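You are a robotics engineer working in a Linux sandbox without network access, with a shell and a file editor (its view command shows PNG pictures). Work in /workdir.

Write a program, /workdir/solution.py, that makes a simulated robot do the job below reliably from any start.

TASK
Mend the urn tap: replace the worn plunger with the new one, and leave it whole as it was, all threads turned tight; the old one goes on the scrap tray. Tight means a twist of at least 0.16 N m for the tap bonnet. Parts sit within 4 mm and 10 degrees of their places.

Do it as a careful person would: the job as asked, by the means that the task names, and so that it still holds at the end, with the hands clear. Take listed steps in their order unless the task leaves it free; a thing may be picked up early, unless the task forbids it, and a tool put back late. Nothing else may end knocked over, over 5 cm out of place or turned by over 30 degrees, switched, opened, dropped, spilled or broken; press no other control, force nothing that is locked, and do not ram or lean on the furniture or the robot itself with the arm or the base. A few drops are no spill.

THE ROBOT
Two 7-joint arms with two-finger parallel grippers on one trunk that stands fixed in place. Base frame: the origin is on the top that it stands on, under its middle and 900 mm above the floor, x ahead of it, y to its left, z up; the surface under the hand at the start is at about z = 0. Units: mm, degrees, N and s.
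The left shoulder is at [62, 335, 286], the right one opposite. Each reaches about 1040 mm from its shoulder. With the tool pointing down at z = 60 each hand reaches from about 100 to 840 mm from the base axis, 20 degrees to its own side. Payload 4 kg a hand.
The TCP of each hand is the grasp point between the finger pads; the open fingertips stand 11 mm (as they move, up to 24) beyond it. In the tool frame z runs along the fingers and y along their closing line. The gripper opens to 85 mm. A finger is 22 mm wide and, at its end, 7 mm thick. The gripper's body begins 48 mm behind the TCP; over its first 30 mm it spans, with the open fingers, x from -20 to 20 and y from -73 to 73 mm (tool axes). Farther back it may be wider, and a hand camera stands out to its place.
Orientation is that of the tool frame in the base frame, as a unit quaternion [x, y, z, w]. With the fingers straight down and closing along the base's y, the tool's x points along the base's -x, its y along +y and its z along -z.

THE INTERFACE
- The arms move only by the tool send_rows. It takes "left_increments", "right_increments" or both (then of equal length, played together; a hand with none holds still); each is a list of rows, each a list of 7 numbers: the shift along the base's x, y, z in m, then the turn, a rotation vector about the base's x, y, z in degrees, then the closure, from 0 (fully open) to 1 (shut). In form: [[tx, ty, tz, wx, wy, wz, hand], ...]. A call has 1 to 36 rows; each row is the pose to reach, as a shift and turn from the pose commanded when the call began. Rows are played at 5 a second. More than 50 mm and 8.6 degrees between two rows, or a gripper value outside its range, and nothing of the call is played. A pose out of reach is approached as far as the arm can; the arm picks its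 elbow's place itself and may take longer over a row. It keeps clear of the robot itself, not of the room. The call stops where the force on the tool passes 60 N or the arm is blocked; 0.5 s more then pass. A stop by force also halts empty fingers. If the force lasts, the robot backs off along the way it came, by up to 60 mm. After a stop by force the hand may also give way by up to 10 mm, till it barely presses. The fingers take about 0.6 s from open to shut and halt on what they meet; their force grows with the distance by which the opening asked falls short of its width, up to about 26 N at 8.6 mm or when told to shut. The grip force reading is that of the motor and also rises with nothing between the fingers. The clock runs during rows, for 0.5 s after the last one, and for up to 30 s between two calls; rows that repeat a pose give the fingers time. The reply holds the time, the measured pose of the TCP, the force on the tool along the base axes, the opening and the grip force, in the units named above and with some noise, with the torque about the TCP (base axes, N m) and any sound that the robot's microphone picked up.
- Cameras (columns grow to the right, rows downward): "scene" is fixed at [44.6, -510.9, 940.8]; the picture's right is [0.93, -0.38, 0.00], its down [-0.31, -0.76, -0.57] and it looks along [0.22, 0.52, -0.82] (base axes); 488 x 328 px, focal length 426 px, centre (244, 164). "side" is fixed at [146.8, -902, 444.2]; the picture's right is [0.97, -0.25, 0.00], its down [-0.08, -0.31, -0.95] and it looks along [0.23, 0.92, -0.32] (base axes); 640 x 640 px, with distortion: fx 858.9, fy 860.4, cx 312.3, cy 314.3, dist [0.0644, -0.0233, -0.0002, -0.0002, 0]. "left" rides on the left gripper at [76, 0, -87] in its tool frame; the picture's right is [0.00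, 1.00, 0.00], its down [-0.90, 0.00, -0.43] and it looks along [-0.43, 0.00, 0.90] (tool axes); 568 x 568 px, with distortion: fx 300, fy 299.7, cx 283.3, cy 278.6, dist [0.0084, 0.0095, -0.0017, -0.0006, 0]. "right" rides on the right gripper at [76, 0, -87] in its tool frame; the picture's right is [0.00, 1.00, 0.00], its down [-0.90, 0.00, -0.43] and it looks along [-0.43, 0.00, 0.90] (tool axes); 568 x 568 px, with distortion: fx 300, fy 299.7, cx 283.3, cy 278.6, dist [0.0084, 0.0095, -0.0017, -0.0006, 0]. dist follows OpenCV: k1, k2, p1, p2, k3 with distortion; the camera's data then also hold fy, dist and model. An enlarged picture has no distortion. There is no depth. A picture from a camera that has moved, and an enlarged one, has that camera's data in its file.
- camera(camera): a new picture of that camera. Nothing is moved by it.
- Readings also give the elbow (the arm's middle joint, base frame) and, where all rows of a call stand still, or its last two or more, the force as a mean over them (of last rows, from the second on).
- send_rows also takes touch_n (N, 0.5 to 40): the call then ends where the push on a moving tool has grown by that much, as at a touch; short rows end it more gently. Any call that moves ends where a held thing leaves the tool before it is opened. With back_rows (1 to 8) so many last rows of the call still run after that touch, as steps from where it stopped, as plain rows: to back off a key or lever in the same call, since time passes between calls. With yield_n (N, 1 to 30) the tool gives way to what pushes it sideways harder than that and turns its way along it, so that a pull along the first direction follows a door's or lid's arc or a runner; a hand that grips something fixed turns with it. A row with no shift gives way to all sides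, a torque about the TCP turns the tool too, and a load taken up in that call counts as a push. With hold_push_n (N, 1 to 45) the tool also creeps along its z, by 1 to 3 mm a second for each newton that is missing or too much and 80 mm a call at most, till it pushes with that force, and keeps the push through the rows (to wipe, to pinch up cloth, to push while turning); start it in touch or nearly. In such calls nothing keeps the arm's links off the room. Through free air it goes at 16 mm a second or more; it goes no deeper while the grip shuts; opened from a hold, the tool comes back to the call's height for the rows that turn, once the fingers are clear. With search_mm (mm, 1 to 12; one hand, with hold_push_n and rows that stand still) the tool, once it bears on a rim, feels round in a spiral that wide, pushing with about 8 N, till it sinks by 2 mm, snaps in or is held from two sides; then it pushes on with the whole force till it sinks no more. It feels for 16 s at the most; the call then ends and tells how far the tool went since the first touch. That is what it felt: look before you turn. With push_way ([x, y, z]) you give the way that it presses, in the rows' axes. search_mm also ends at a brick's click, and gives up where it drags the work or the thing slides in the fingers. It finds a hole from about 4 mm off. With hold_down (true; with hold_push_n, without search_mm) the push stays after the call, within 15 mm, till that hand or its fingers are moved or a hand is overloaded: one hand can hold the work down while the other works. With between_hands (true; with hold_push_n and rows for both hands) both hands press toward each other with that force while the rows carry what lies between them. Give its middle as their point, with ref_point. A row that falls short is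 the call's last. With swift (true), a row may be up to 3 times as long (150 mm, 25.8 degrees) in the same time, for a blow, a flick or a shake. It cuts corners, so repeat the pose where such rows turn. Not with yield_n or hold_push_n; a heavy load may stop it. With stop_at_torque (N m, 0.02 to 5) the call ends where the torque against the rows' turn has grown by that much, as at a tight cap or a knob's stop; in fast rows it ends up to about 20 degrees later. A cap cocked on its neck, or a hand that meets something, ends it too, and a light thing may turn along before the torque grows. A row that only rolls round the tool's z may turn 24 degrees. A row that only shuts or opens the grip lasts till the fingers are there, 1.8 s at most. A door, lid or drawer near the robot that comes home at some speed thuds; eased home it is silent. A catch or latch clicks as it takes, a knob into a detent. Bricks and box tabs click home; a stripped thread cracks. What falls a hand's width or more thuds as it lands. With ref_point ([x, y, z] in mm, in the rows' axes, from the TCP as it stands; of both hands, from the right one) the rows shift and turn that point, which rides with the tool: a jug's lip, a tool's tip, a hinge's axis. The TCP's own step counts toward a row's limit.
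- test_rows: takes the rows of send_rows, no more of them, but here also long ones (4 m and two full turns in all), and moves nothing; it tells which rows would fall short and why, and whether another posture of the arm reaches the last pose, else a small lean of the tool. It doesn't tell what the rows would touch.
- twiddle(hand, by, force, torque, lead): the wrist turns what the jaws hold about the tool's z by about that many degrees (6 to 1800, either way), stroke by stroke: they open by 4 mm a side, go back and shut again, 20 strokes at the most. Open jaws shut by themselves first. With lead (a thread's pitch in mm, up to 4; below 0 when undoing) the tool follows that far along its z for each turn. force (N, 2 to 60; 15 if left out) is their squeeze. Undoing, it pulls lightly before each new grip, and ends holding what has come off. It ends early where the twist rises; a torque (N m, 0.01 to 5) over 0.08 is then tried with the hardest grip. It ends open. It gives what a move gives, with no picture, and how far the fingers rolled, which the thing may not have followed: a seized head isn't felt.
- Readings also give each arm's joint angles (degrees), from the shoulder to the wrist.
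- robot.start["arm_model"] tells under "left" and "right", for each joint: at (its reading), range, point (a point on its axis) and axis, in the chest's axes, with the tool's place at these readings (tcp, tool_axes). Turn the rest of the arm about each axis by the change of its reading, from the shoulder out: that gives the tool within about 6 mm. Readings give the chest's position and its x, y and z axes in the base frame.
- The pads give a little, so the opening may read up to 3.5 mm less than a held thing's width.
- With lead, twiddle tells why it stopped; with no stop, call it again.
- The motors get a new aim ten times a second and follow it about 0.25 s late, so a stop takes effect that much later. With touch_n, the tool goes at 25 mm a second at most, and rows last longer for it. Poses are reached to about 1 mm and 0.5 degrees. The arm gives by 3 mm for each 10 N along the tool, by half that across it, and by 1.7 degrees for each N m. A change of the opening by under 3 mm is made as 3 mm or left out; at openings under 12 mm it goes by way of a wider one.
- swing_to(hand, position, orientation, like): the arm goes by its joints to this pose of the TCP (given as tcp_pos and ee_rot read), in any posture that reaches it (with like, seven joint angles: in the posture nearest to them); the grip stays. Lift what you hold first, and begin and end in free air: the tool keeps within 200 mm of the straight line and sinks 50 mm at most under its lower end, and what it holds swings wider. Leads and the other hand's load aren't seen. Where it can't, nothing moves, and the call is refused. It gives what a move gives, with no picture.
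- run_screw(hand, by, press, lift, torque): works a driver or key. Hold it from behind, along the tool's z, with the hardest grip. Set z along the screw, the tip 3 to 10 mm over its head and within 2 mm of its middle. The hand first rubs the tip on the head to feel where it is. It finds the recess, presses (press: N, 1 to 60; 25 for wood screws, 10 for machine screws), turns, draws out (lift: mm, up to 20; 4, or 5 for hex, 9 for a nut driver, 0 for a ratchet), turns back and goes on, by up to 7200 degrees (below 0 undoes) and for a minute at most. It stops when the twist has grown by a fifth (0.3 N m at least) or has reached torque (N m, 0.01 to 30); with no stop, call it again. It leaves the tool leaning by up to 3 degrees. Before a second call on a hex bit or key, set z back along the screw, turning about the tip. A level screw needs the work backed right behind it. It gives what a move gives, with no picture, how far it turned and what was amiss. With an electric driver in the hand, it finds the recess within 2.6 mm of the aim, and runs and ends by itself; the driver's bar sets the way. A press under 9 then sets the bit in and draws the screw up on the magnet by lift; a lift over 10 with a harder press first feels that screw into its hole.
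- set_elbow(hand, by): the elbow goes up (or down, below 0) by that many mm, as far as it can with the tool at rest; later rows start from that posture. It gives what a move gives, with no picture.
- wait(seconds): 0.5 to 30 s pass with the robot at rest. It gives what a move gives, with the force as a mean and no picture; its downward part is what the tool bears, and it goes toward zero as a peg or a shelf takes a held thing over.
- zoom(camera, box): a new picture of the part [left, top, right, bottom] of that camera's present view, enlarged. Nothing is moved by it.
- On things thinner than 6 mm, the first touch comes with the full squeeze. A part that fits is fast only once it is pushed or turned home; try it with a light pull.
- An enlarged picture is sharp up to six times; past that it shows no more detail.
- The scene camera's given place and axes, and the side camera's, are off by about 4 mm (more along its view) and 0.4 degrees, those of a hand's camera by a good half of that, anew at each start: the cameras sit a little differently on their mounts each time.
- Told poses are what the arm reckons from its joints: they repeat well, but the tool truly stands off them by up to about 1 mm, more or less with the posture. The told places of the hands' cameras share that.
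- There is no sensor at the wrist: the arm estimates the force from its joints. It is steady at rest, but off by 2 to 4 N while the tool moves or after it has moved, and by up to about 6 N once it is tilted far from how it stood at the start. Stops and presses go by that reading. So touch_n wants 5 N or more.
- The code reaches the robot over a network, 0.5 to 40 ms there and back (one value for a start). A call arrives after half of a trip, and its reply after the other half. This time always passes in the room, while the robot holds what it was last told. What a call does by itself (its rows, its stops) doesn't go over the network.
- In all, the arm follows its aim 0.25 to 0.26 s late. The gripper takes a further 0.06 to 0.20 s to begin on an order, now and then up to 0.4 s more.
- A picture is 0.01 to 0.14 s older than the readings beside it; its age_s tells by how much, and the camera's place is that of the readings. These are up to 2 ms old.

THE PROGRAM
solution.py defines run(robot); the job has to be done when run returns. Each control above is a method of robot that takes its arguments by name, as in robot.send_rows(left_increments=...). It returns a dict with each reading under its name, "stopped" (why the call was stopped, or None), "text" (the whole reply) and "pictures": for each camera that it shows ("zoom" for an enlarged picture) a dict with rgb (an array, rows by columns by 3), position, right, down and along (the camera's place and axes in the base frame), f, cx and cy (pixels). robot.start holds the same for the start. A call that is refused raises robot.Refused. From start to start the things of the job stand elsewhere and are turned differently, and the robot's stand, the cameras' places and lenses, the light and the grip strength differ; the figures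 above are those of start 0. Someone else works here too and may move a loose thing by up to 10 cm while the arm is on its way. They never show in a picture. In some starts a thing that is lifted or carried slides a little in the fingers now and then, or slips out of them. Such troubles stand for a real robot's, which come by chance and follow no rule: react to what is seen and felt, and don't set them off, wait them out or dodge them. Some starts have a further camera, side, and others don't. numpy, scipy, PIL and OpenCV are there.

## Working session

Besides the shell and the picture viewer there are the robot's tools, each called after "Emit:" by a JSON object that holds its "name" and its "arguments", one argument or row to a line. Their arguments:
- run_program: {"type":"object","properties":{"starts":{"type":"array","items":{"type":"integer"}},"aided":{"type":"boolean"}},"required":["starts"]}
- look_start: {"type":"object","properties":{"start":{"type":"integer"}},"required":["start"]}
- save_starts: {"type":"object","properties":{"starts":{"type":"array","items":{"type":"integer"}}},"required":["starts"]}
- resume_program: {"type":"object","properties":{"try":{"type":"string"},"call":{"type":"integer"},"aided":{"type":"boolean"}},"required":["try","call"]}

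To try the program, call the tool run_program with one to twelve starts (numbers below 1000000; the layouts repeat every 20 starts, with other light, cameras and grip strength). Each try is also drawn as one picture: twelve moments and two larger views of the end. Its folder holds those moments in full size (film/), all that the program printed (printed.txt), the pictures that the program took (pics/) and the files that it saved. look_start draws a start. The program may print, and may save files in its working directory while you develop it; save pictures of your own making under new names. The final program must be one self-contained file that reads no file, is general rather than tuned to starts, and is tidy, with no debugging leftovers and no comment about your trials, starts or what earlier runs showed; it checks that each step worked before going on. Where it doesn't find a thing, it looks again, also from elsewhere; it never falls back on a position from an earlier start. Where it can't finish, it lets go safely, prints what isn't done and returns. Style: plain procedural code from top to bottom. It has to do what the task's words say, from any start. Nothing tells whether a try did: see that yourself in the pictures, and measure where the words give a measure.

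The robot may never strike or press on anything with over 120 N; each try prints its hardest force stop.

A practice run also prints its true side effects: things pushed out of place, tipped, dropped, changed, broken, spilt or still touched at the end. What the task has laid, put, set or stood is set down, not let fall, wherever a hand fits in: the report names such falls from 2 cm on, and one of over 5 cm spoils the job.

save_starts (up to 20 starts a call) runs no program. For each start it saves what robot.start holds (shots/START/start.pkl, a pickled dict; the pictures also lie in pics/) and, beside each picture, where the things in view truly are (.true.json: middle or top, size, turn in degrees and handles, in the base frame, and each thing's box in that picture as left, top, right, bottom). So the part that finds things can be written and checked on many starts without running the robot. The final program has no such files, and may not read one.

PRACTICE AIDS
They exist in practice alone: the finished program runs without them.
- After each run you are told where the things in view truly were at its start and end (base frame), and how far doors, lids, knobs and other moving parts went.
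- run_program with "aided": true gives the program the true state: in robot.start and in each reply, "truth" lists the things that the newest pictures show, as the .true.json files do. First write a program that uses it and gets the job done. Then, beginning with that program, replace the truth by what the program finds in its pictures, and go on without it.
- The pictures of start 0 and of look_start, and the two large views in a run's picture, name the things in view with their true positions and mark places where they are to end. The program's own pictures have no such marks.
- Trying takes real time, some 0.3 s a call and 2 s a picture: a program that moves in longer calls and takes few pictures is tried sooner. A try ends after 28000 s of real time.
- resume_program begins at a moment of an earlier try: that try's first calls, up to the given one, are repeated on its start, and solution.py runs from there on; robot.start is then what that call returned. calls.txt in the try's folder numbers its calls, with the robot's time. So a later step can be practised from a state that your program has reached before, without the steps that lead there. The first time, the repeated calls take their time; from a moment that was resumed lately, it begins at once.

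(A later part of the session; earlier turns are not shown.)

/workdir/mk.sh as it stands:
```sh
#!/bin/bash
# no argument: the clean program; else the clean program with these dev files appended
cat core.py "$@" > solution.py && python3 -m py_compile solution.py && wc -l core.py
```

```bash
cd /workdir && sed -n 420,800p core.py
```

```text
def set_fingers(robot, opening):
    state.opening = opening
    play(robot, [tool_pose()] * 2)


def cruise_height():
    """The height of the tool at which the fingers and what they hold pass over everything."""
    tops = [100] + [foot[2] + SHAPES[name].length for name, (foot, _) in state.places.items() if name != state.held]
    return max(tops) + 25 + (max(np.linalg.norm(state.hold[0]), 25) if state.held else 25)


def travel(robot, position, tool):
    """Goes up, across and down again."""
    start, height = tool_pose()[0], cruise_height()
    if apart(start, position) > 30 or np.linalg.norm(turn_between(tool, tool_pose()[1])) > 10:
        if start[2] < height - 2:
            move(robot, at_height(start, height), step=25)
        if position[2] < height - 2:
            move(robot, at_height(position, height), tool)
    move(robot, position, tool)


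def park(robot):
    aside = np.array([290.0, 590.0 * SIDE[state.hand], 380.0])
    travel(robot, aside, facing(bearing(state.hand, aside)))


def take_over(robot, hand):
    if hand != state.hand:
        park(robot)
        state.hand = hand


def straighten(robot):
    """Brings the working arm from wherever it is into a plain posture at its side."""
    side, (start, tool) = SIDE[state.hand], tool_pose()
    play(robot, line(at_height(start, max(start[2], 380)), tool, 35))
    play(robot, line(np.array([360, side * max(side * start[1], 250), 400]), tool, 35))
    note(robot.swing_to(hand=state.hand, position=[340, side * 400, 380], orientation=[1, 0, 0, 0],
                        like=[-13 * side, 0, 0, 100, 0, 80, 13 * side]))


def clear_arms(robot):
    """Straightens both arms, the outer one first, and leaves the work to the left one."""
    for state.hand in sorted(SIDE, key=lambda hand: -SIDE[hand] * robot.start[hand + '_tcp_pos'][1]):
        straighten(robot)
        if state.hand == 'right':
            park(robot)
    state.hand = 'left'


# Choosing grips and spots

def pose_for(hold, foot, axis, heading):
    """The tool's pose, about toward the heading, that brings a part held in this way to a place."""
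    way = facing(heading) @ hold[1]
    across = np.cross(way, axis)
    tool = turn(unit(across) * math.degrees(math.atan2(np.linalg.norm(across), way @ axis))) @ facing(heading)
    return foot - tool @ hold[0], tool


def obstacles(name):
    """Upright cylinders (x, y, radius, top) around everything but the named part."""
    tap, axes = state.places['neck'][0], turn(state.bracket * UP)
    found = ROBOT_FIXTURES + [(*(tap + axes @ (x, y, 0))[:2], radius, top) for x, y, radius, top in TAP_FIXTURES]
    for other, (foot, axis) in state.places.items():
        for _, radius, low, high in SHAPES[other].tubes if other != name else ():
            for point in foot + np.linspace(low, high, 4)[:, None] * axis:
                found.append((*point[:2], radius, point[2] + radius * (1 - abs(axis[2]))))
    for corners, height in state.trays.values():
        for first, second in zip(corners, np.roll(corners, 1, 0)):
            found += [(*point[:2], 3, height) for point in np.linspace(first, second, 20)]
    return np.array(found)


def hand_points(opening):
    """Points on the outside of the fingers, the gripper, its camera and the wrist, in the tool's frame."""
    half, tip = opening / 2, fingertip(opening)
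    rings = [(11, half, tip), (11, half + 8, tip), (11, half + 14, 0), (20, half + 30, -15), (20, half + 32, -48),
             (38, 0, -50), (30, 45, -80), (35, 35, -130), (35, 35, -200), (40, 40, -300)]
    points = [(sx * x, sy * y, z) for x, y, z in rings for sx in (-1, 0, 1) for sy in (-1, 1)]
    return np.array(points + [(x, y, z) for x, z in ((60, -78), (98, -65), (105, -110)) for y in (-24, 0, 24)])


def opening_for(name, axis):
    return SHAPES[name].width + (20 if upright(axis) else 13)


def arm_points(hand, position, tool):
    """Points along the forearm and the wrist's link, with the elbow as high as it goes."""
    wrist = position - WRIST_LENGTH * tool[:, 2]
    span, way = np.linalg.norm(wrist - shoulder(hand)), unit(wrist - shoulder(hand))
    along = min((span ** 2 + UPPER_ARM ** 2 - FOREARM ** 2) / (2 * span), UPPER_ARM)
    elbow = shoulder(hand) + along * way + math.sqrt(UPPER_ARM ** 2 - along ** 2) * unit(UP - way[2] * way)
    return np.linspace(elbow, wrist, 7), np.linspace(wrist, position, 7)[:4]


def reach_strain(hand, position, tool):
    """How near a pose is to the ends of the arm's joints, to the trunk and to the other arm."""
    elbow, wrist = arm_points(hand, position, tool)[0][[0, -1]]
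    span, tilt = np.linalg.norm(wrist - shoulder(hand)), np.linalg.norm(tool[:2, 2])
    twist = abs(wrap(heading_of(tool) - bearing(hand, wrist)))
    bend = math.degrees(math.acos(unit(wrist - elbow) @ tool[:, 2]))
    short = max(0, 280 - span, span - 700, 3 * (bend - 98),
                130 + 130 * tilt - np.linalg.norm(wrist[:2]), 560 * tilt - 330 - SIDE[hand] * wrist[1])
    return short / 10 + 100 * (short > 25) + (twist / 90) ** 2 + 100 * (twist > 150 - 55 * tilt)


def strain(hand, pose, opening, around):
    """How awkward a pose and the way down to it are: under 10 is fine, over 100 is out of reach or collides."""
    position, tool = pose
    points, arm = position + hand_points(opening) @ tool.T, np.vstack(arm_points(hand, *pose))
    beside = apart(points[:, None], around) - around[:, 2]
    room = np.maximum(beside, points[:, 2:] - around[:, 3]).min()
    hand_over_clutter = (apart(points[points[:, 2] < 300, None], state.clutter) < 25).any()
    arm_over_clutter = (apart(arm[(arm[:, 2] < 345) & (apart(arm, position) > 110), None], state.clutter) < 75).any()
    return (max(reach_strain(hand, at_height(position, height), tool) for height in (position[2], max(position[2], 215)))
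            + max(0, 15 - room) / 2 + 100 * (room < -4) + 30 * hand_over_clutter + 200 * arm_over_clutter)


def doubt():
    """A chance addition to a strain, which grows with each mishap so that another way gets its turn."""
    return 4 * state.mishaps * state.chance.random()


def best_pose(hand, name, hold, foot, axis, headings=range(0, 360, 15)):
    """The least awkward pose that has a part at a place, and its strain."""
    if not upright(axis):
        headings = [azimuth(axis) + (0 if hold[1][0] > 0 else 180)]
    poses, around = [pose_for(hold, foot, axis, heading) for heading in headings], obstacles(name)
    strains = [strain(hand, pose, opening_for(name, axis), around) + doubt() for pose in poses]
    return poses[int(np.argmin(strains))], min(strains)


def lean_of(hold):
    return math.degrees(math.atan2(hold[1][0], -hold[1][2]))


def upright_hold(name, lean):
    axis = direction(0, lean - 90)
    return -SHAPES[name].grip * axis, axis


def lying_hold(name, lean, waist):
    """A hold on a lying part, with the fingers' lowest corner a little under its axis."""
    axis, up = direction(0, lean - 90), -np.sign(lean) * direction(0, lean)
    corner = np.array([-11 * np.sign(round(up[0], 3)), 0, fingertip(SHAPES[name].width)])
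    return corner + 7 * up - waist * axis, axis


def free_spots(name):
    """Bare spots on the table near the tap, with room for the hand around them; the best comes first."""
    room = CELL * cv2.distanceTransform(state.bare.astype(np.uint8), cv2.DIST_L2, 5)
    for other in state.places.keys() - {name}:
        room = np.minimum(room, apart(TABLE, middle_of(other)) - (75 if other == 'neck' else 45))
    for x, y, radius, _ in ROBOT_FIXTURES:
        room = np.minimum(room, apart(TABLE, np.array([x, y, 0])) - radius)
    merit = np.where(room > 35, np.minimum(room, 70) - 0.12 * apart(TABLE, state.places['neck'][0]), -np.inf)
    spots = []
    while len(spots) < 6 and merit.max() > -np.inf:
        spots.append(TABLE.reshape(-1, 3)[merit.argmax()])
        merit[apart(TABLE, spots[-1]) < 70] = -np.inf
    if not spots:
        raise Mishap('there is no free spot for the %s' % name)
    return spots


def next_stop(name, goal, hold):
    """Where a part held in this way goes next: one that was lying is first stood up on the table."""
    return 'table' if goal == 'tap' and abs(lean_of(hold)) > 32 else goal


def seat_of(name):
    return at_height(state.places['neck'][0], SHAPES[name].seat)


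def spots_for(name, stop):
    if stop == 'table':
        return free_spots(name)
    return [seat_of(name) if stop == 'tap' else at_height(state.trays['scrap'][0].mean(0), TRAY_FLOOR)]


def best_place(hand, name, hold, spots):
    """The best place on one of the spots, and its strain: upright if the hold allows, else lying ready to be stood up."""
    shape, options = SHAPES[name], []
    later = lying_hold(name, STANDING_UP, shape.waists[0])
    for rank, spot in enumerate(spots):
        if abs(lean_of(hold)) < 65:
            options.append(((spot, UP), 2 * rank + best_pose(hand, name, hold, spot, UP)[1]))
            continue
        for way in map(direction, range(0, 360, 20)):
            place = spot + shape.radius * UP - shape.length / 2 * way, way
            cost = 2 * rank + best_pose(hand, name, hold, *place)[1]
            if cost < 100 and spot[2] == 0:
                cost += 15 + min(best_pose(other, name, later, *place)[1] for other in SIDE)
            options.append((place, cost))
    return min(options, key=lambda option: option[1])


def choose_grip(name, goal):
    """The hand and the hold that suit both where a part is and where it is to go."""
    if upright(state.places[name][1]):
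        holds = [(upright_hold(name, lean), abs(lean) / 6) for lean in (0, -12, 12, -24, 24)]
    else:
        holds = [(lying_hold(name, lean, waist), waist / 20)
                 for lean in (STANDING_UP, -90, 90) for waist in SHAPES[name].waists]
    best, spots = (min(100 + 12 * state.mishaps, 160), None, None), spots_for(name, next_stop(name, goal, holds[0][0]))
    for hand in SIDE:
        for hold, cost in holds:
            cost += best_pose(hand, name, hold, *state.places[name])[1] + (hand != state.hand) + doubt()
            if cost < best[0]:
                best = min(best, (cost + best_place(hand, name, hold, spots)[1], hand, hold), key=lambda option: option[0])
    if best[1] is None:
        raise Mishap('no hand can get at the %s' % name)
    return best[1:]


# Finding things

def in_tap(name):
    foot = state.places[name][0]
    return foot[2] > 55 and apart(foot, state.places['neck'][0]) < 6


def on_tray(tray, point):
    corners = state.trays[tray][0][:, :2].astype(np.float32)
    return cv2.pointPolygonTest(corners, point[:2].tolist(), False) > 0


def relocate(name, foot, axis):
    """Notes a thing's new place; what stands on the same axis has moved with it."""
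    old = state.places[name][0]
    for other, place in state.places.items():
        if other != name and other != state.held and apart(place[0], old) < 5:
            state.places[other] = place[0] + at_height(foot - old, 0), place[1]
    state.places[name] = foot, axis


def match(pic, name, reach, depth):
    """Fits an upright thing into a picture, within reach of its place; gives its foot, or None if it is not there."""
    foot, before, step = state.places[name][0], dict(state.places), float(np.clip(reach / 30, 0.5, 1.5))
    shifts = grid(reach, step)
    scores = scan(pic, name, foot, UP, shifts, step)
    relocate(name, foot + shifts[scores.argmax()], UP)
    foot, _, share = fit(pic, name, *state.places[name], [2, 2, depth, 0.1, 0.1, 0.1])
    state.places = before
    return foot if share + scores.max() > 1.0 else None


def sight(robot, name, reach=8, depth=0.2):
    """Looks for a thing within reach of its last place and corrects that; False if it is not there."""
    shape, (foot, axis) = SHAPES[name], state.places[name]
    heights = [height for _, height in shape.rings]
    pic = look(robot, foot + (min(heights) + max(heights)) / 2 * axis, shape.radius + reach + (0.5 - 0.3 * axis[2]) * shape.length)
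    if not upright(axis):
        score, foot, axis = refine([pic], name, middle_of(name), axis)
        if score > 0.35:
            state.places[name] = foot, axis
        return score > 0.35
    seen = match(pic, name, reach, depth)
    if seen is not None:
        relocate(name, at_height(seen, foot[2]), UP)
    return seen is not None


def sight_in_hand(robot):
    """Measures how the part sits in the fingers, as it may have slid; the spring, whose coils all look alike, is left to touch."""
    name, (foot, axis) = state.held, state.places[state.held]
    if name == 'spring':
        return
    pic = look(robot, middle_of(name), SHAPES[name].radius + 0.4 * SHAPES[name].length + 10)
    shifts = np.arange(-25, 25, 0.5)[:, None] * UP
    scores = scan(pic, name, foot, axis, shifts, 0.6) - 0.004 * abs(shifts[:, 2])
    spread = [0.3, 0.4, 2, 0.3, 1, 0.1] if abs(lean_of(state.hold)) < 32 else [1.5, 0.4, 2, 1, 4, 1]
    foot, axis, share = fit(pic, name, foot + shifts[scores.argmax()], axis, spread, pic['tool'])
    if share > 0.5:
        state.places[name] = foot, axis
        state.hold = (foot - pic['tcp']) @ pic['tool'], axis @ pic['tool']


def over_scrap_tray(robot, point):
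    """Whether the tray's red floor shows all around a point."""
    pic, cells = look(robot), at_height(point, TRAY_FLOOR) + grid(32, 2)
    cells = cells[in_view(pic, cells)]
    return is_red(sample(pic['rgb'], project(pic, cells))).sum() > 0.55 * len(cells) if len(cells) else False


def survey(robot, viewpoint):
    """Takes in the trays, the bare table and whatever else stands on it, from above."""
    travel(robot, np.array(viewpoint, float), facing(0))
    pic = look(robot)
    for tray, colour, height, area in (('scrap', is_red, 30, 130 * 140), ('spares', is_green, 18, 120 * 100)):
        for corners in patches(pic, colour, height / 2, 0.8 * area, 1.5 * area):
            state.trays[tray] = corners, height
    state.busy, seen = busy_cells(pic)
    state.bare = seen & ~state.busy
    return pic


def note_clutter():
    """Marks what was seen far from the things of the job as something of unknown height."""
    known = [middle_of(name) for name in state.places] + [corners.mean(0) for corners, _ in state.trays.values()]
    cells = TABLE[::10, ::10][cv2.blur(state.busy.astype(np.float32), (10, 10))[::10, ::10] > 0.15]
    state.clutter = cells[apart(cells[:, None], np.array(known)).min(1) > 135]


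def find_things(robot):
    """Finds the tap by its bonnet's red lever, the scrap tray, and the new plunger on the spares tray."""
    state.places = {}
    for viewpoint in VIEWPOINTS:
        pic = survey(robot, viewpoint)
        levers = [corners.mean(0) for corners in patches(pic, is_red, 168, 80, 1200)]
        for lever in sorted(levers, key=np.linalg.norm):
            if 'bonnet' not in state.places:
                state.places['bonnet'] = at_height(lever, SHAPES['bonnet'].seat), UP
                if not sight(robot, 'bonnet', 15, depth=4):
                    del state.places['bonnet']
        if 'spares' in state.trays and 'holder' not in state.places:
            middle = at_height(state.trays['spares'][0].mean(0), TRAY_FLOOR)
            state.places['holder'] = state.places['new plunger'] = middle, UP
            if not sight(robot, 'new plunger', 40, depth=4):
                del state.places['holder'], state.places['new plunger']
        if {'bonnet', 'scrap', 'spares'} <= {*state.places, *state.trays} and 'holder' in state.places:
            break
    if not {'bonnet', 'scrap'} <= {*state.places, *state.trays}:
        raise Mishap('the tap or the scrap tray is not to be seen')
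    for name, height in (('neck', 0), ('worn plunger', PLUNGER.seat), ('spring', SHAPES['spring'].seat)):
        state.places[name] = at_height(state.places['bonnet'][0], height), UP
    if 'new plunger' not in state.places:
        near = state.trays['spares'][0].mean(0) if 'spares' in state.trays else middle_of('neck') + [0, 200, 0]
        state.places['new plunger'] = at_height(near, TRAY_FLOOR), UP
        search(robot, 'new plunger')
    note_clutter()


def best_shift(pics, name, middle, axis, shifts, blur):
    """The shift at which a part agrees best with several pictures, away from the other parts: (score, middle, axis)."""
    foot = middle - SHAPES[name].length / 2 * axis
    scores = np.mean([scan(pic, name, foot, axis, shifts, blur, alone=True) for pic in pics], 0)
    for other in state.places.keys() - {name, 'neck', 'holder'}:
        if not in_tap(other) and other != state.held:
            scores *= apart(middle + shifts, middle_of(other)) > 18
    return scores.max() - (0 if upright(axis) else 0.1 * abs(axis[2])), middle + shifts[scores.argmax()], axis


def guesses(pics, name, centre):
    """The likeliest ways in which a part lies, leans or stands around a point."""
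    shape, found = SHAPES[name], []
    for heading in np.arange(0, 360, 7.5) if name != 'neck' else ():
        for rise, pitch in ((0, -4), (TAP_PLATE, -4), (10, -25), (10, 20)):
            found.append(best_shift(pics, name, at_height(centre, shape.radius + rise), direction(heading, pitch), grid(130, 2.5), 1.3))
    for spot in centre + grid(104, 52):
        for floor in (2, TAP_PLATE, 66, 79, 92) if name != 'neck' else (0,):
            found.append(best_shift(pics, name, at_height(spot, floor + shape.length / 2), UP, grid(26, 2), 1.3))
    distinct = []
    for _, middle, axis in sorted(found, key=lambda guess: -guess[0]):
        if all(np.linalg.norm(middle - other) > 12 or axis @ way < 0.9 for other, way in distinct):
            distinct.append((middle, axis))
    return distinct[:12]


def refine(pics, name, middle, axis):
    """Improves a guess in ever smaller steps, with several pictures also in height and slope; gives a score and the place."""
    levels, dips = (range(-3, 4), (-4.5, 0, 4.5)) if len(pics) > 1 else ([0], [0])
    for step, blur in ((2, 1.3), (1, 0.8), (0.5, 0.8)):
        shifts = np.vstack([grid(3 * step, step) + level * step * UP for level in levels])
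        heading, pitch = azimuth(axis), math.degrees(math.asin(axis[2]))
        axes = [direction(heading + step * swing, pitch + step * dip) for swing in (-3, 0, 3) for dip in dips]
        score, middle, axis = max((best_shift(pics, name, middle, way, shifts, blur) for way in ([UP] if upright(axis) else axes)),
                                  key=lambda guess: guess[0])
    foot = middle - SHAPES[name].length / 2 * axis
    if 'plunger' in name and foot[2] < 55:
        orange = np.mean([is_orange(sample(pic['rgb'], project(pic, foot + 16 * axis + grid(8, 2)))) for pic in pics])
        score *= (orange > 0.12) == (name == 'worn plunger')
    return score, foot, axis


def settle(name, foot, axis):
    """Notes a place that was worked out from afar, put right by what the thing must be resting on."""
    shape = SHAPES[name]
    floors = np.array([TRAY_FLOOR * any(on_tray(tray, foot) for tray in state.trays), TAP_PLATE, shape.seat])
```

```bash
cd /workdir && sed -n 800,1172p core.py
```

```text
    floors = np.array([TRAY_FLOOR * any(on_tray(tray, foot) for tray in state.trays), TAP_PLATE, shape.seat])
    if name == 'spring' and not upright(axis):
        middle, axis = foot + shape.length / 2 * axis, direction(azimuth(axis))
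        foot, floors = middle - shape.length / 2 * axis, floors + shape.radius
    if (upright(axis) or name == 'spring') and abs(floors - foot[2]).min() < 6:
        foot = at_height(foot, floors[abs(floors - foot[2]).argmin()])
    if name == 'neck' or upright(axis) and foot[2] > 55:
        relocate('neck', at_height(foot, 0), UP)
    elif name == 'new plunger' and upright(axis) and 'spares' in state.trays and on_tray('spares', foot):
        state.places['holder'] = foot, UP
    if name != 'neck':
        state.places[name] = foot, axis


def search(robot, name):
    """Looks for a thing from several viewpoints, first around its last place and then farther off."""
    last, side, found = at_height(middle_of(name), 0), SIDE[state.hand], []
    centres = [centre for centre in last + grid(200, 200) if -30 < centre[0] < 650 and abs(centre[1]) < 560]
    centres.sort(key=lambda centre: apart(centre, last))
    while centres:
        centre, pics = centres.pop(0), []
        for viewpoint in VIEWPOINTS:
            travel(robot, np.array(viewpoint) + [0, side * np.clip(side * centre[1] / 2, 0, 100), 0], facing(0))
            pics.append(look(robot, centre + 40 * UP, 150))
        found += [refine(pics, name, *guess) for guess in guesses(pics, name, centre)]
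        score, foot, axis = max(found, key=lambda guess: guess[0])
        if score > min(0.4 + 0.015 * state.mishaps, 0.5):
            if apart(foot, centre) < 100:
                break
            centres.insert(0, at_height(foot, 0))
    if not found or score < 0.3:
        raise Mishap('the %s is not to be found' % name)
    settle(name, foot, axis)


def calibrate(robot):
    """Works out how the hand's camera really sits, from views of the bonnet from several sides."""
    hand, views = state.hand, []
    for twist, height in ((0, 280), (-85, 228), (0, 228), (85, 228)):
        foot = state.places['bonnet'][0]
        travel(robot, at_height(foot, height), facing(middle_heading() + twist))
        pic = look(robot, foot + 50 * UP, 48)
        seen = match(pic, 'bonnet', 15, 6)
        if seen is None:
            raise Mishap('the bonnet is not where it was')
        rim = fit(pic, 'bonnet', seen, UP, [4, 4, 8, 0.01, 0.01, 0.01])[0] + 52 * UP
        views.append((pic, (rim - pic['position']) @ pic['tool']))

    def misfit(values):
        rim = at_height(values, SHAPES['bonnet'].seat + 52)
        errors = [((rim - pic['position']) @ pic['tool'] - values[2:5] - turn(values[5:]) @ seen) / 0.2 for pic, seen in views]
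        return np.concatenate(errors + [values[2:5] / 3, values[5:] / 0.2])

    result = least_squares(misfit, np.r_[foot[:2], np.zeros(6)])
    if abs(result.fun).max() > 8:
        raise Mishap('the views of the bonnet disagree')
    shift, tilt = state.mounts[hand]
    state.mounts[hand] = shift + result.x[2:5], tilt + result.x[5:]
    relocate('bonnet', at_height(result.x, SHAPES['bonnet'].seat), UP)


def read_lever(robot):
    """Measures from straight above how the bonnet's lever heads; of its two ends, the one nearer to the last heading counts."""
    top, tool = state.places['bonnet'][0] + SHAPES['bonnet'].length * UP, facing(-90 * SIDE[state.hand])
    travel(robot, at_height(top - tool @ CAMERA_AT, max(200, top[2] + 50)), tool)
    pic, offsets = look(robot, top, 25), grid(14, 0.2)
    red = offsets[is_red(sample(pic['rgb'], project(pic, top + offsets))), :2]
    if not 100 < len(red) * 0.2 ** 2 < 180:
        raise Mishap('the bonnet is not where it was')
    (xx, xy), (_, yy) = np.cov(red.T)
    state.lever += wrap(math.degrees(math.atan2(2 * xy, xx - yy)) / 2 - state.lever, 180)


def find_bracket(robot):
    """The tap's bracket stands square to the lever, on the side where its brass nut shows."""
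    pic, yellow = look(robot), {}
    for heading in (state.lever - 90, state.lever + 90):
        nut = at_height(state.places['neck'][0], 85) + 65 * direction(heading)
        colours = sample(pic['log'], project(pic, nut + grid(8, 1)))
        yellow[heading] = np.percentile(colours[:, 1] - colours[:, 2], 90)
    state.bracket = max(yellow, key=yellow.get)


def get_ready(robot):
    """Finds the things, calibrates both hand cameras and notes how the tap stands."""
    for _ in range(3):
        try:
            find_things(robot)
            for hand in ('right', 'left'):
                take_over(robot, hand)
                calibrate(robot)
            read_lever(robot)
            state.lever_home = state.lever
            find_bracket(robot)
            return
        except Mishap as mishap:
            print('Looking again:', mishap)
    raise Unfinished('the things of the job were not made out')


# Handling the parts

def middle_heading():
    """The heading over the tap from which the wrist can turn about as far either way."""
    return bearing(state.hand, state.places['neck'][0]) / 2


def roll(robot, by, pitch=0.0, step=15):
    """Turns the tool about the tap's axis, following a thread of that pitch."""
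    centre, (position, tool) = state.places['neck'][0], tool_pose()
    angles = np.linspace(0, by, math.ceil(abs(by) / step) + 1)[1:]
    if not play(robot, [(centre + turn(angle * UP) @ (position - centre) + angle / 360 * pitch * UP, turn(angle * UP) @ tool)
                        for angle in angles]):
        raise Mishap('the hand was stopped while it turned')


def grip(robot, name):
    opening = state.opening
    set_fingers(robot, 0)
    if abs(reading('finger_gap') - SHAPES[name].width) > 4:
        set_fingers(robot, opening)
        raise Mishap('the fingers did not close on the %s' % name)
    (foot, axis), (position, tool) = state.places[name], tool_pose()
    state.held, state.hold = name, ((foot - position) @ tool * [1, 0, 1], unit(axis @ tool * [1, 0, 1]))


def release(robot):
    name, state.held = state.held, None
    set_fingers(robot, SHAPES[name].width + 17)


def turn_back(robot, heading, height):
    """Lets go of the bonnet, which now sits at that height, and turns the fingers around it to the heading."""
    release(robot)
    roll(robot, heading - middle_heading() - wrap(heading_of(tool_pose()[1]) - middle_heading()), step=22)
    state.places['bonnet'] = at_height(state.places['neck'][0], height), UP
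    move(robot, *pose_for(upright_hold('bonnet', 0), *state.places['bonnet'], heading))


def unscrew(robot):
    """Turns the bonnet off its thread, stroke by stroke, till it follows a light pull."""
    height = state.places['bonnet'][0][2]
    for _ in range(12):
        roll(robot, STROKE, THREAD_PITCH)
        height += STROKE / 360 * THREAD_PITCH
        if height > THREAD_TOP + 0.3:
            position = tool_pose()[0]
            if not feel(robot, position + 9 * UP, 9, step=1.5):
                return
            move(robot, position)
        turn_back(robot, middle_heading() - STROKE / 2, min(height, THREAD_TOP))
        grip(robot, 'bonnet')
    raise Mishap('the bonnet does not come off its thread')


def screw_down(robot):
    """Turns the bonnet most of the way down its thread, and then tightens it by torque."""
    height, left = THREAD_TOP, THREAD_LENGTH - 60
    by, step = min(90, wrap(heading_of(tool_pose()[1]) - middle_heading()) + 120), 7.5
    while True:
        roll(robot, -by, THREAD_PITCH, step)
        height, left = height - by / 360 * THREAD_PITCH, left - by
        turn_back(robot, middle_heading() + (STROKE / 2 if left > 1 else 30), height)
        if left <= 1:
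            break
        grip(robot, 'bonnet')
        by, step = min(STROKE, left), 15
    for _ in range(3):
        reply = note(robot.twiddle(hand=state.hand, by=240, force=30, lead=THREAD_PITCH, torque=TIGHTENING_TORQUE))
        if 'torque asked for' in (reply['stopped'] or ''):
            state.places['bonnet'] = seat_of('bonnet'), UP
            return
    raise Mishap('the bonnet did not come tight')


def press_home(robot):
    """Presses on the new plunger's stem with the shut fingertips till it sits on its seat."""
    name = 'new plunger'
    hover(robot, name, tool_pose())
    set_fingers(robot, 0)
    home = at_height(state.places[name][0], PLUNGER.seat + PLUNGER.length + fingertip(0))
    move(robot, at_height(home, tool_pose()[0][2] - 10), facing(heading_of(tool_pose()[1])))
    touched = feel(robot, home - 22 * UP, 32, step=2)
    proud = tool_pose()[0][2] - home[2]
    state.places[name] = at_height(state.places['neck'][0], PLUNGER.seat + max(proud, 0)), UP
    move(robot, tool_pose()[0] + 10 * UP)
    set_fingers(robot, PLUNGER.width + 20)
    if not touched or abs(proud) > 2.5:
        raise Mishap('the new plunger does not go home in the tap')
    state.places[name] = seat_of(name), UP


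def hover(robot, name, pose):
    """Brings the open fingers over a part, where the camera has it in view."""
    top = max(foot[2] + SHAPES[other].length * max(axis[2], 0) + SHAPES[other].radius * (1 - axis[2])
              for other, (foot, axis) in state.places.items() if apart(foot, state.places[name][0]) < 6)
    travel(robot, at_height(pose[0], top + 45), pose[1])


def pick(robot, name, goal):
    """Looks closely at a part, grips it and lifts it clear."""
    standing, screwed = upright(state.places[name][1]), name == 'bonnet' and in_tap(name)
    hand, hold = ('left', upright_hold(name, 0)) if screwed else choose_grip(name, goal)
    take_over(robot, hand)
    state.opening, headings = opening_for(name, state.places[name][1]), range(0, 360, 15)
    if name == 'bonnet' and standing:
        read_lever(robot)
        if screwed:
            headings = [middle_heading() - STROKE / 2]
        elif goal == 'tap':
            headings = middle_heading() + state.lever - state.lever_home + np.arange(-90, 91, 15)
    pose = best_pose(hand, name, hold, *state.places[name], headings)[0]
    hover(robot, name, pose)
    if not sight(robot, 'neck' if name == 'spring' and in_tap(name) else name):
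        raise Mishap('the %s is not where it was' % name)
    position, tool = best_pose(hand, name, hold, *state.places[name], [heading_of(pose[1])])[0]
    move(robot, at_height(position, tool_pose()[0][2] - 10), tool)
    if not feel(robot, position, 9, step=5 if standing else 3):
        move(robot, position, tool)
    elif standing or tool_pose()[0][2] - position[2] > 4:
        raise Mishap('the fingers met something over the %s' % name)
    else:
        move(robot, tool_pose()[0] + 2 * UP)
    grip(robot, name)
    if screwed:
        unscrew(robot)
    lift(robot, 45 if in_tap(name) else 25)


def set_down(robot, stop):
    """Lowers the held part on to the scrap tray or a free spot till it is felt to rest there, and lets go."""
    name = state.held
    foot, axis = best_place(state.hand, name, state.hold, spots_for(name, stop))[0]
    position, tool = best_pose(state.hand, name, state.hold, foot, axis)[0]
    travel(robot, position + 55 * UP, tool)
    sight_in_hand(robot)
    if stop == 'scrap tray' and not over_scrap_tray(robot, middle_of(name)):
        raise Mishap('the scrap tray is not where it was')
    position, tool = pose_for(state.hold, foot, axis, heading_of(tool))
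    move(robot, position + 35 * UP, tool)
    touched = feel(robot, position - 8 * UP, 7)
    if not touched or state.places[name][0][2] > foot[2] + LONGEST_SLIDE:
        raise Mishap('the %s found no footing' % name)
    state.places[name] = at_height(state.places[name][0], foot[2]), axis
    release(robot)


def put_in_tap(robot):
    """Lines the held part up with the tap and lowers it into it, or on to its thread."""
    name, stem_top = state.held, PLUNGER.seat + PLUNGER.length
    guide, mouth, lowest, highest, force = {
        'new plunger': ('neck', 100, PLUNGER.seat - 4, 88, 30),
        'spring': ('new plunger', stem_top + 12, SHAPES['spring'].seat - 8, SHAPES['spring'].seat + LONGEST_SLIDE, 8),
        'bonnet': ('neck', stem_top, THREAD_TOP - 8, THREAD_TOP + 3.5, 8)}[name]
    heading = heading_of(best_pose(state.hand, name, state.hold, seat_of(name), UP)[0][1])
    if name == 'bonnet':
        heading = heading_of(tool_pose()[1]) + state.lever_home - state.lever
    for nudge in NUDGES:
        aside = (SHAPES[name].radius + 12) * direction(heading)
        travel(robot, *pose_for(state.hold, at_height(state.places['neck'][0] - aside, mouth + 20), UP, heading))
        if not sight(robot, guide):
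            search(robot, 'neck')
            continue
        sight_in_hand(robot)
        position, tool = pose_for(state.hold, at_height(state.places['neck'][0], mouth + 12) + nudge, UP, heading)
        move(robot, position, tool)
        touched = feel(robot, position + (lowest - mouth - 12) * UP, force, step=3)
        sight_in_hand(robot)
        height = state.places[name][0][2]
        if height < highest and (touched or name == 'new plunger'):
            state.places[name] = at_height(state.places['neck'][0], height), UP
            return
        lift(robot, mouth + 20 - height)
    raise Mishap('the %s does not go into its place in the tap' % name)


def carry(robot, name, goal):
    """Takes a part to its goal, or a stage nearer to it; True if it is then there."""
    if not state.held:
        pick(robot, name, goal)
    stop = next_stop(name, goal, state.hold)
    if stop != 'tap':
        set_down(robot, stop)
        return stop == goal and (goal == 'scrap tray' or upright(state.places[name][1]))
    put_in_tap(robot)
    if name == 'bonnet':
        screw_down(robot)
    elif name == 'spring':
        state.places[name] = seat_of(name), UP
        release(robot)
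    else:
        release(robot)
        press_home(robot)
    return True


def confirm(robot, name, pose):
    """Looks from over a pose whether a part has stayed where it was let go of."""
    before = dict(state.places)
    hover(robot, name, pose)
    if not sight(robot, name) or apart(state.places[name][0], before[name][0]) > 4.5 and in_tap(name):
        raise Mishap('the %s has not stayed in its place' % name)
    if in_tap(name):
        state.places = before


def recover(robot, name):
    """Frees the hand after a mishap, and looks where the part and the trays now are."""
    if state.held == 'bonnet' and in_tap(name) and state.places[name][0][2] < THREAD_TOP + 3:
        release(robot)
    if not state.held:
        set_fingers(robot, SHAPES[name].width + 20)
    lift(robot, np.clip(cruise_height() - tool_pose()[0][2], 0, 60))
    straighten(robot)
    if not state.held:
        state.opening = 0
        search(robot, name)
    for viewpoint in VIEWPOINTS[::-1]:
        survey(robot, viewpoint)


def bring(robot, name, goal):
    """Takes a part to the tap, the scrap tray or a free spot on the table, and sees that it has stayed there."""
    state.mishaps, lost = 0, False
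    for _ in range(14):
        try:
            if lost:
                recover(robot, name)
            lost, there = False, carry(robot, name, goal)
            confirm(robot, name, tool_pose())
            if there and goal == 'scrap tray' and not over_scrap_tray(robot, middle_of(name)):
                raise Mishap('the %s is not on the scrap tray' % name)
            if there:
                return
        except (Mishap, robot.Refused) as mishap:
            print('Trying again:', mishap)
            state.mishaps, lost = state.mishaps + 1, True
    raise Unfinished('the %s could not be brought to the %s' % (name, goal))


def withdraw(robot):
    """Sets down what the hand still holds, and takes the hand clear."""
    try:
        if state.held and not in_tap(state.held):
            set_down(robot, 'table')
    except (Mishap, robot.Refused) as mishap:
        print('Letting go here:', mishap)
    try:
        if state.held:
            feel(robot, at_height(tool_pose()[0], 10), 7)
            release(robot)
        park(robot)
    except (Mishap, robot.Refused) as mishap:
        print('The hand stays where it is:', mishap)


def run(robot):
    vars(state).update(
        readings=dict(robot.start), hand='left', opening=85, held=None, hold=None,
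        bias={hand: np.zeros(3) for hand in SIDE}, mounts={hand: (np.zeros(3), np.zeros(3)) for hand in SIDE},
        places={}, trays={}, bare=None, busy=None, clutter=None, lever=0, lever_home=0, bracket=0,
        mishaps=0, chance=np.random.default_rng(0))
    steps = [('bonnet', 'table'), ('spring', 'table'), ('worn plunger', 'scrap tray'),
             ('new plunger', 'tap'), ('spring', 'tap'), ('bonnet', 'tap')]
    try:
        clear_arms(robot)
        get_ready(robot)
        while steps:
            bring(robot, *steps[0])
            steps.pop(0)
    except (Unfinished, Mishap, robot.Refused) as reason:
        print('Stopped, as %s. Not done: %s.' % (reason, ', '.join('%s to the %s' % step for step in steps)))
    withdraw(robot)
```

```bash
cd /workdir && cat dev.py dev_slip.py; ls runs | tail -20
```

```text
# ---------------- dev harness ----------------
import builtins, json, traceback, time as _time, functools
np.set_printoptions(suppress=True, linewidth=220, precision=2)
_log = open('log.txt', 'w')
D = {'n': 0, 'truth': {}, 't': 0, 'calls': 0}
TN = {'bonnet': 'tap bonnet', 'spring': 'tap spring'}
def L(*a): builtins.print('%3d %5.1f' % (D['calls'], D['t']), *a, file=_log, flush=True)
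class Spy:
    def __init__(s, robot): s._r = robot; s.start = robot.start; s.Refused = robot.Refused
    def __getattr__(s, name):
        def call(**kw):
            kw = INJECT(s, name, kw) or kw
            r = getattr(s._r, name)(**kw); D['calls'] += 1
            D['t'] = r.get('time', D['t']); D['last_truth'] = r.get('truth')
            for t in r.get('truth', []): D['truth'][t['name']] = t
            h = state.hand
            if r.get('stopped') or name == 'twiddle' or 'sound' in r:
                L('   stop', name, r[h+'_tcp_pos'], 'F', r[h+'_contact_force'], 'g', r[h+'_finger_gap'], (r['stopped'] or '')[:130], r.get('sound', ''), r.get('fingers rolled', ''))
            return r
        return call
def INJECT(spy, name, kw): return None
def terr(name, foot):
    t = D['truth'].get(TN.get(name, name))
    if not t: return ''
    return 'true-est %s tilt %s yaw %s' % ((np.array(t['centre'])-foot-state.places.get(name, (0, UP))[1]*SHAPES[name].length/2).round(1), t['tilt'], t['yaw'])
def _wrap(fname, after):
    f = globals()[fname]
    def g(*a, **k):
        r = f(*a, **k); after(r, *a, **k); return r
    globals()[fname] = g
def _look(pic, *a, **k):
    D['n'] += 1; pic['n'] = D['n']
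    raw = D['raw']
    d = {k: (v.tolist() if hasattr(v, 'tolist') else v) for k, v in raw.items() if k != 'rgb'}
    d.update(hand=state.hand, gap=float(pic['gap']), mount=np.array(state.mounts[state.hand]).tolist(), truth=D.get('last_truth'), held=state.held,
             places={k: np.array(v).tolist() for k, v in state.places.items()})
    json.dump(d, open('p%03d.json' % D['n'], 'w')); cv2.imwrite('p%03d.png' % D['n'], pic['rgb'][:, :, ::-1])
_wrap('look', _look)
_wrap('prepare', lambda r, pic, *a: D.update(raw=pic))
_wrap('scan', lambda r, *a, **k: D.update(score=r.max()))
def _fit(r, pic, name, foot, axis, *a, **k):
    L('  fit p%03d' % pic['n'], name, r[0], 'axis', r[1][:2].round(3)*57.3, 'share %.2f scan %.2f' % (r[2], D.get('score', 0)), terr(name, r[0]))
    im = pic['rgb'][:, :, ::-1].copy()
    for u, v in outline(pic, name, r[0], r[1])[1]: cv2.circle(im, (int(u*16), int(v*16)), 12, (255, 128, 0), -1, cv2.LINE_AA, 4)
    cv2.imwrite('o%03d.jpg' % pic['n'], im)
_wrap('fit', _fit)
_wrap('calibrate', lambda r, *a: L('calibrated', state.hand, *state.mounts[state.hand], state.places['bonnet'][0]))
_wrap('read_lever', lambda r, *a: L('lever', round(state.lever, 1), terr('bonnet', state.places['bonnet'][0])))
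_wrap('choose_grip', lambda r, name, *a: L('choose', name, r[0], 'hold', r[1][0], round(lean_of(r[1]))))
_wrap('find_bracket', lambda r, *a: L('bracket', wrap(state.bracket), wrap(state.bracket-90-D['truth'].get('urn tap body', {}).get('yaw', 0)), 'clutter', len(state.clutter)))

_wrap('search', lambda r, robot, name, *a: L('FOUND', name, *state.places[name], terr(name, state.places[name][0])))
_wrap('press_home', lambda r, *a: L('pressed'))
_wrap('survey', lambda r, *a: L('survey', {k: v[0].mean(0).round() for k, v in state.trays.items()}))
_wrap('sight_in_hand', lambda r, *a: state.held != 'spring' and L('  hold', state.hold[0], round(lean_of(state.hold), 1)))
_wrap('pick', lambda r, robot, name, *a: L('picked', name, state.hand, 'hold', state.hold[0], 'gap', reading('finger_gap'), 'gripN', reading('gripper_force'), 'F', reading('contact_force'), 'j', reading('joint angles').round()))
_wrap('feel', lambda r, robot, p, force, **k: L('  feel', force, r, 'tcp', tool_pose()[0], 'miss', tool_pose()[0]-p, 'F', reading('contact_force'), state.places[state.held][0] if state.held else ''))
_wrap('play', lambda r, robot, poses, **k: L('     play', len(poses), (tool_pose()[0]-poses[-1][0]).round(2), turn_between(poses[-1][1], tool_pose()[1]).round(1), k, state.readings['text'][-400:] if 'search_mm' in k else '') if 'search_mm' in k else None)
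_wrap('bring', lambda r, robot, name, goal: L('BROUGHT', name, goal))
_Mishap_init = Mishap.__init__
def _mi(s, *a): L('!! MISHAP', *a); _Mishap_init(s, *a)
Mishap.__init__ = _mi
def print(*a): L('PRINT', *a); builtins.print(*a)
_run = run
def run(robot):
    try: _run(Spy(robot))
    except Exception as e:
        L(traceback.format_exc()); builtins.print('EXC', repr(e)[:100])
        if POST:
            try: POST(Spy(robot))
            except Exception as e: L(traceback.format_exc())
    L('END', {k: (v['centre'], v['yaw'], v['tilt']) for k, v in D['truth'].items() if 'plunger' in k or 'tap b' in k or 'spring' in k})

POST = None

# practice only: makes the fingers lose a part at a chance moment while it is lifted or carried
S = {'plan': None, 'count': 0}
def INJECT(spy, name, kw):
    if S['plan'] is None:
        S['rng'] = rng = np.random.default_rng(int(spy.start['pictures']['scene']['rgb'].sum() % 100003))
        S['plan'] = {int(k): int(rng.integers(0, 4)) for k in rng.choice(6, NSLIP, replace=False)}
        L('PLAN', S['plan'])
    step = D.get('brought', 0)
    if name == 'send_rows' and state.held and step in S['plan'] and S.get('lifted') and 'touch_n' not in kw:
        if S['plan'][step] > 0: S['plan'][step] -= 1; return
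        del S['plan'][step]
        key = state.hand + '_increments'; rows = np.array(kw[key]); n = int(S['rng'].integers(1, len(rows) + 1))
        spy._r.send_rows(**{key: rows[:n].tolist()})
        spy._r.send_rows(**{key: [[0] * 6 + [1 - (SHAPES[state.held].width + 8) / 85]] * 5})
        L('SLIP', state.held)
        return {key: [[0] * 6 + [1]] * 2}
NSLIP = 2
_wrap('pick', lambda *a: S.update(lifted=True))
_wrap('release', lambda *a: S.update(lifted=False))
_wrap('recover', lambda *a: S.update(lifted=False))
_wrap('bring', lambda *a: D.update(brought=D.get('brought', 0) + 1))
021_start110
021_start113
021_start114
021_start115
022_start110
023_start110
024_start110
024_start113
025_start120
025_start121
025_start122
025_start123
025_start124
025_start125
026_start121
026_start122
026_start123
026_start126
026_start127
026_start128
```

```bash
cd /workdir && ./mk.sh dev.py
```

```text
1172 core.py
```

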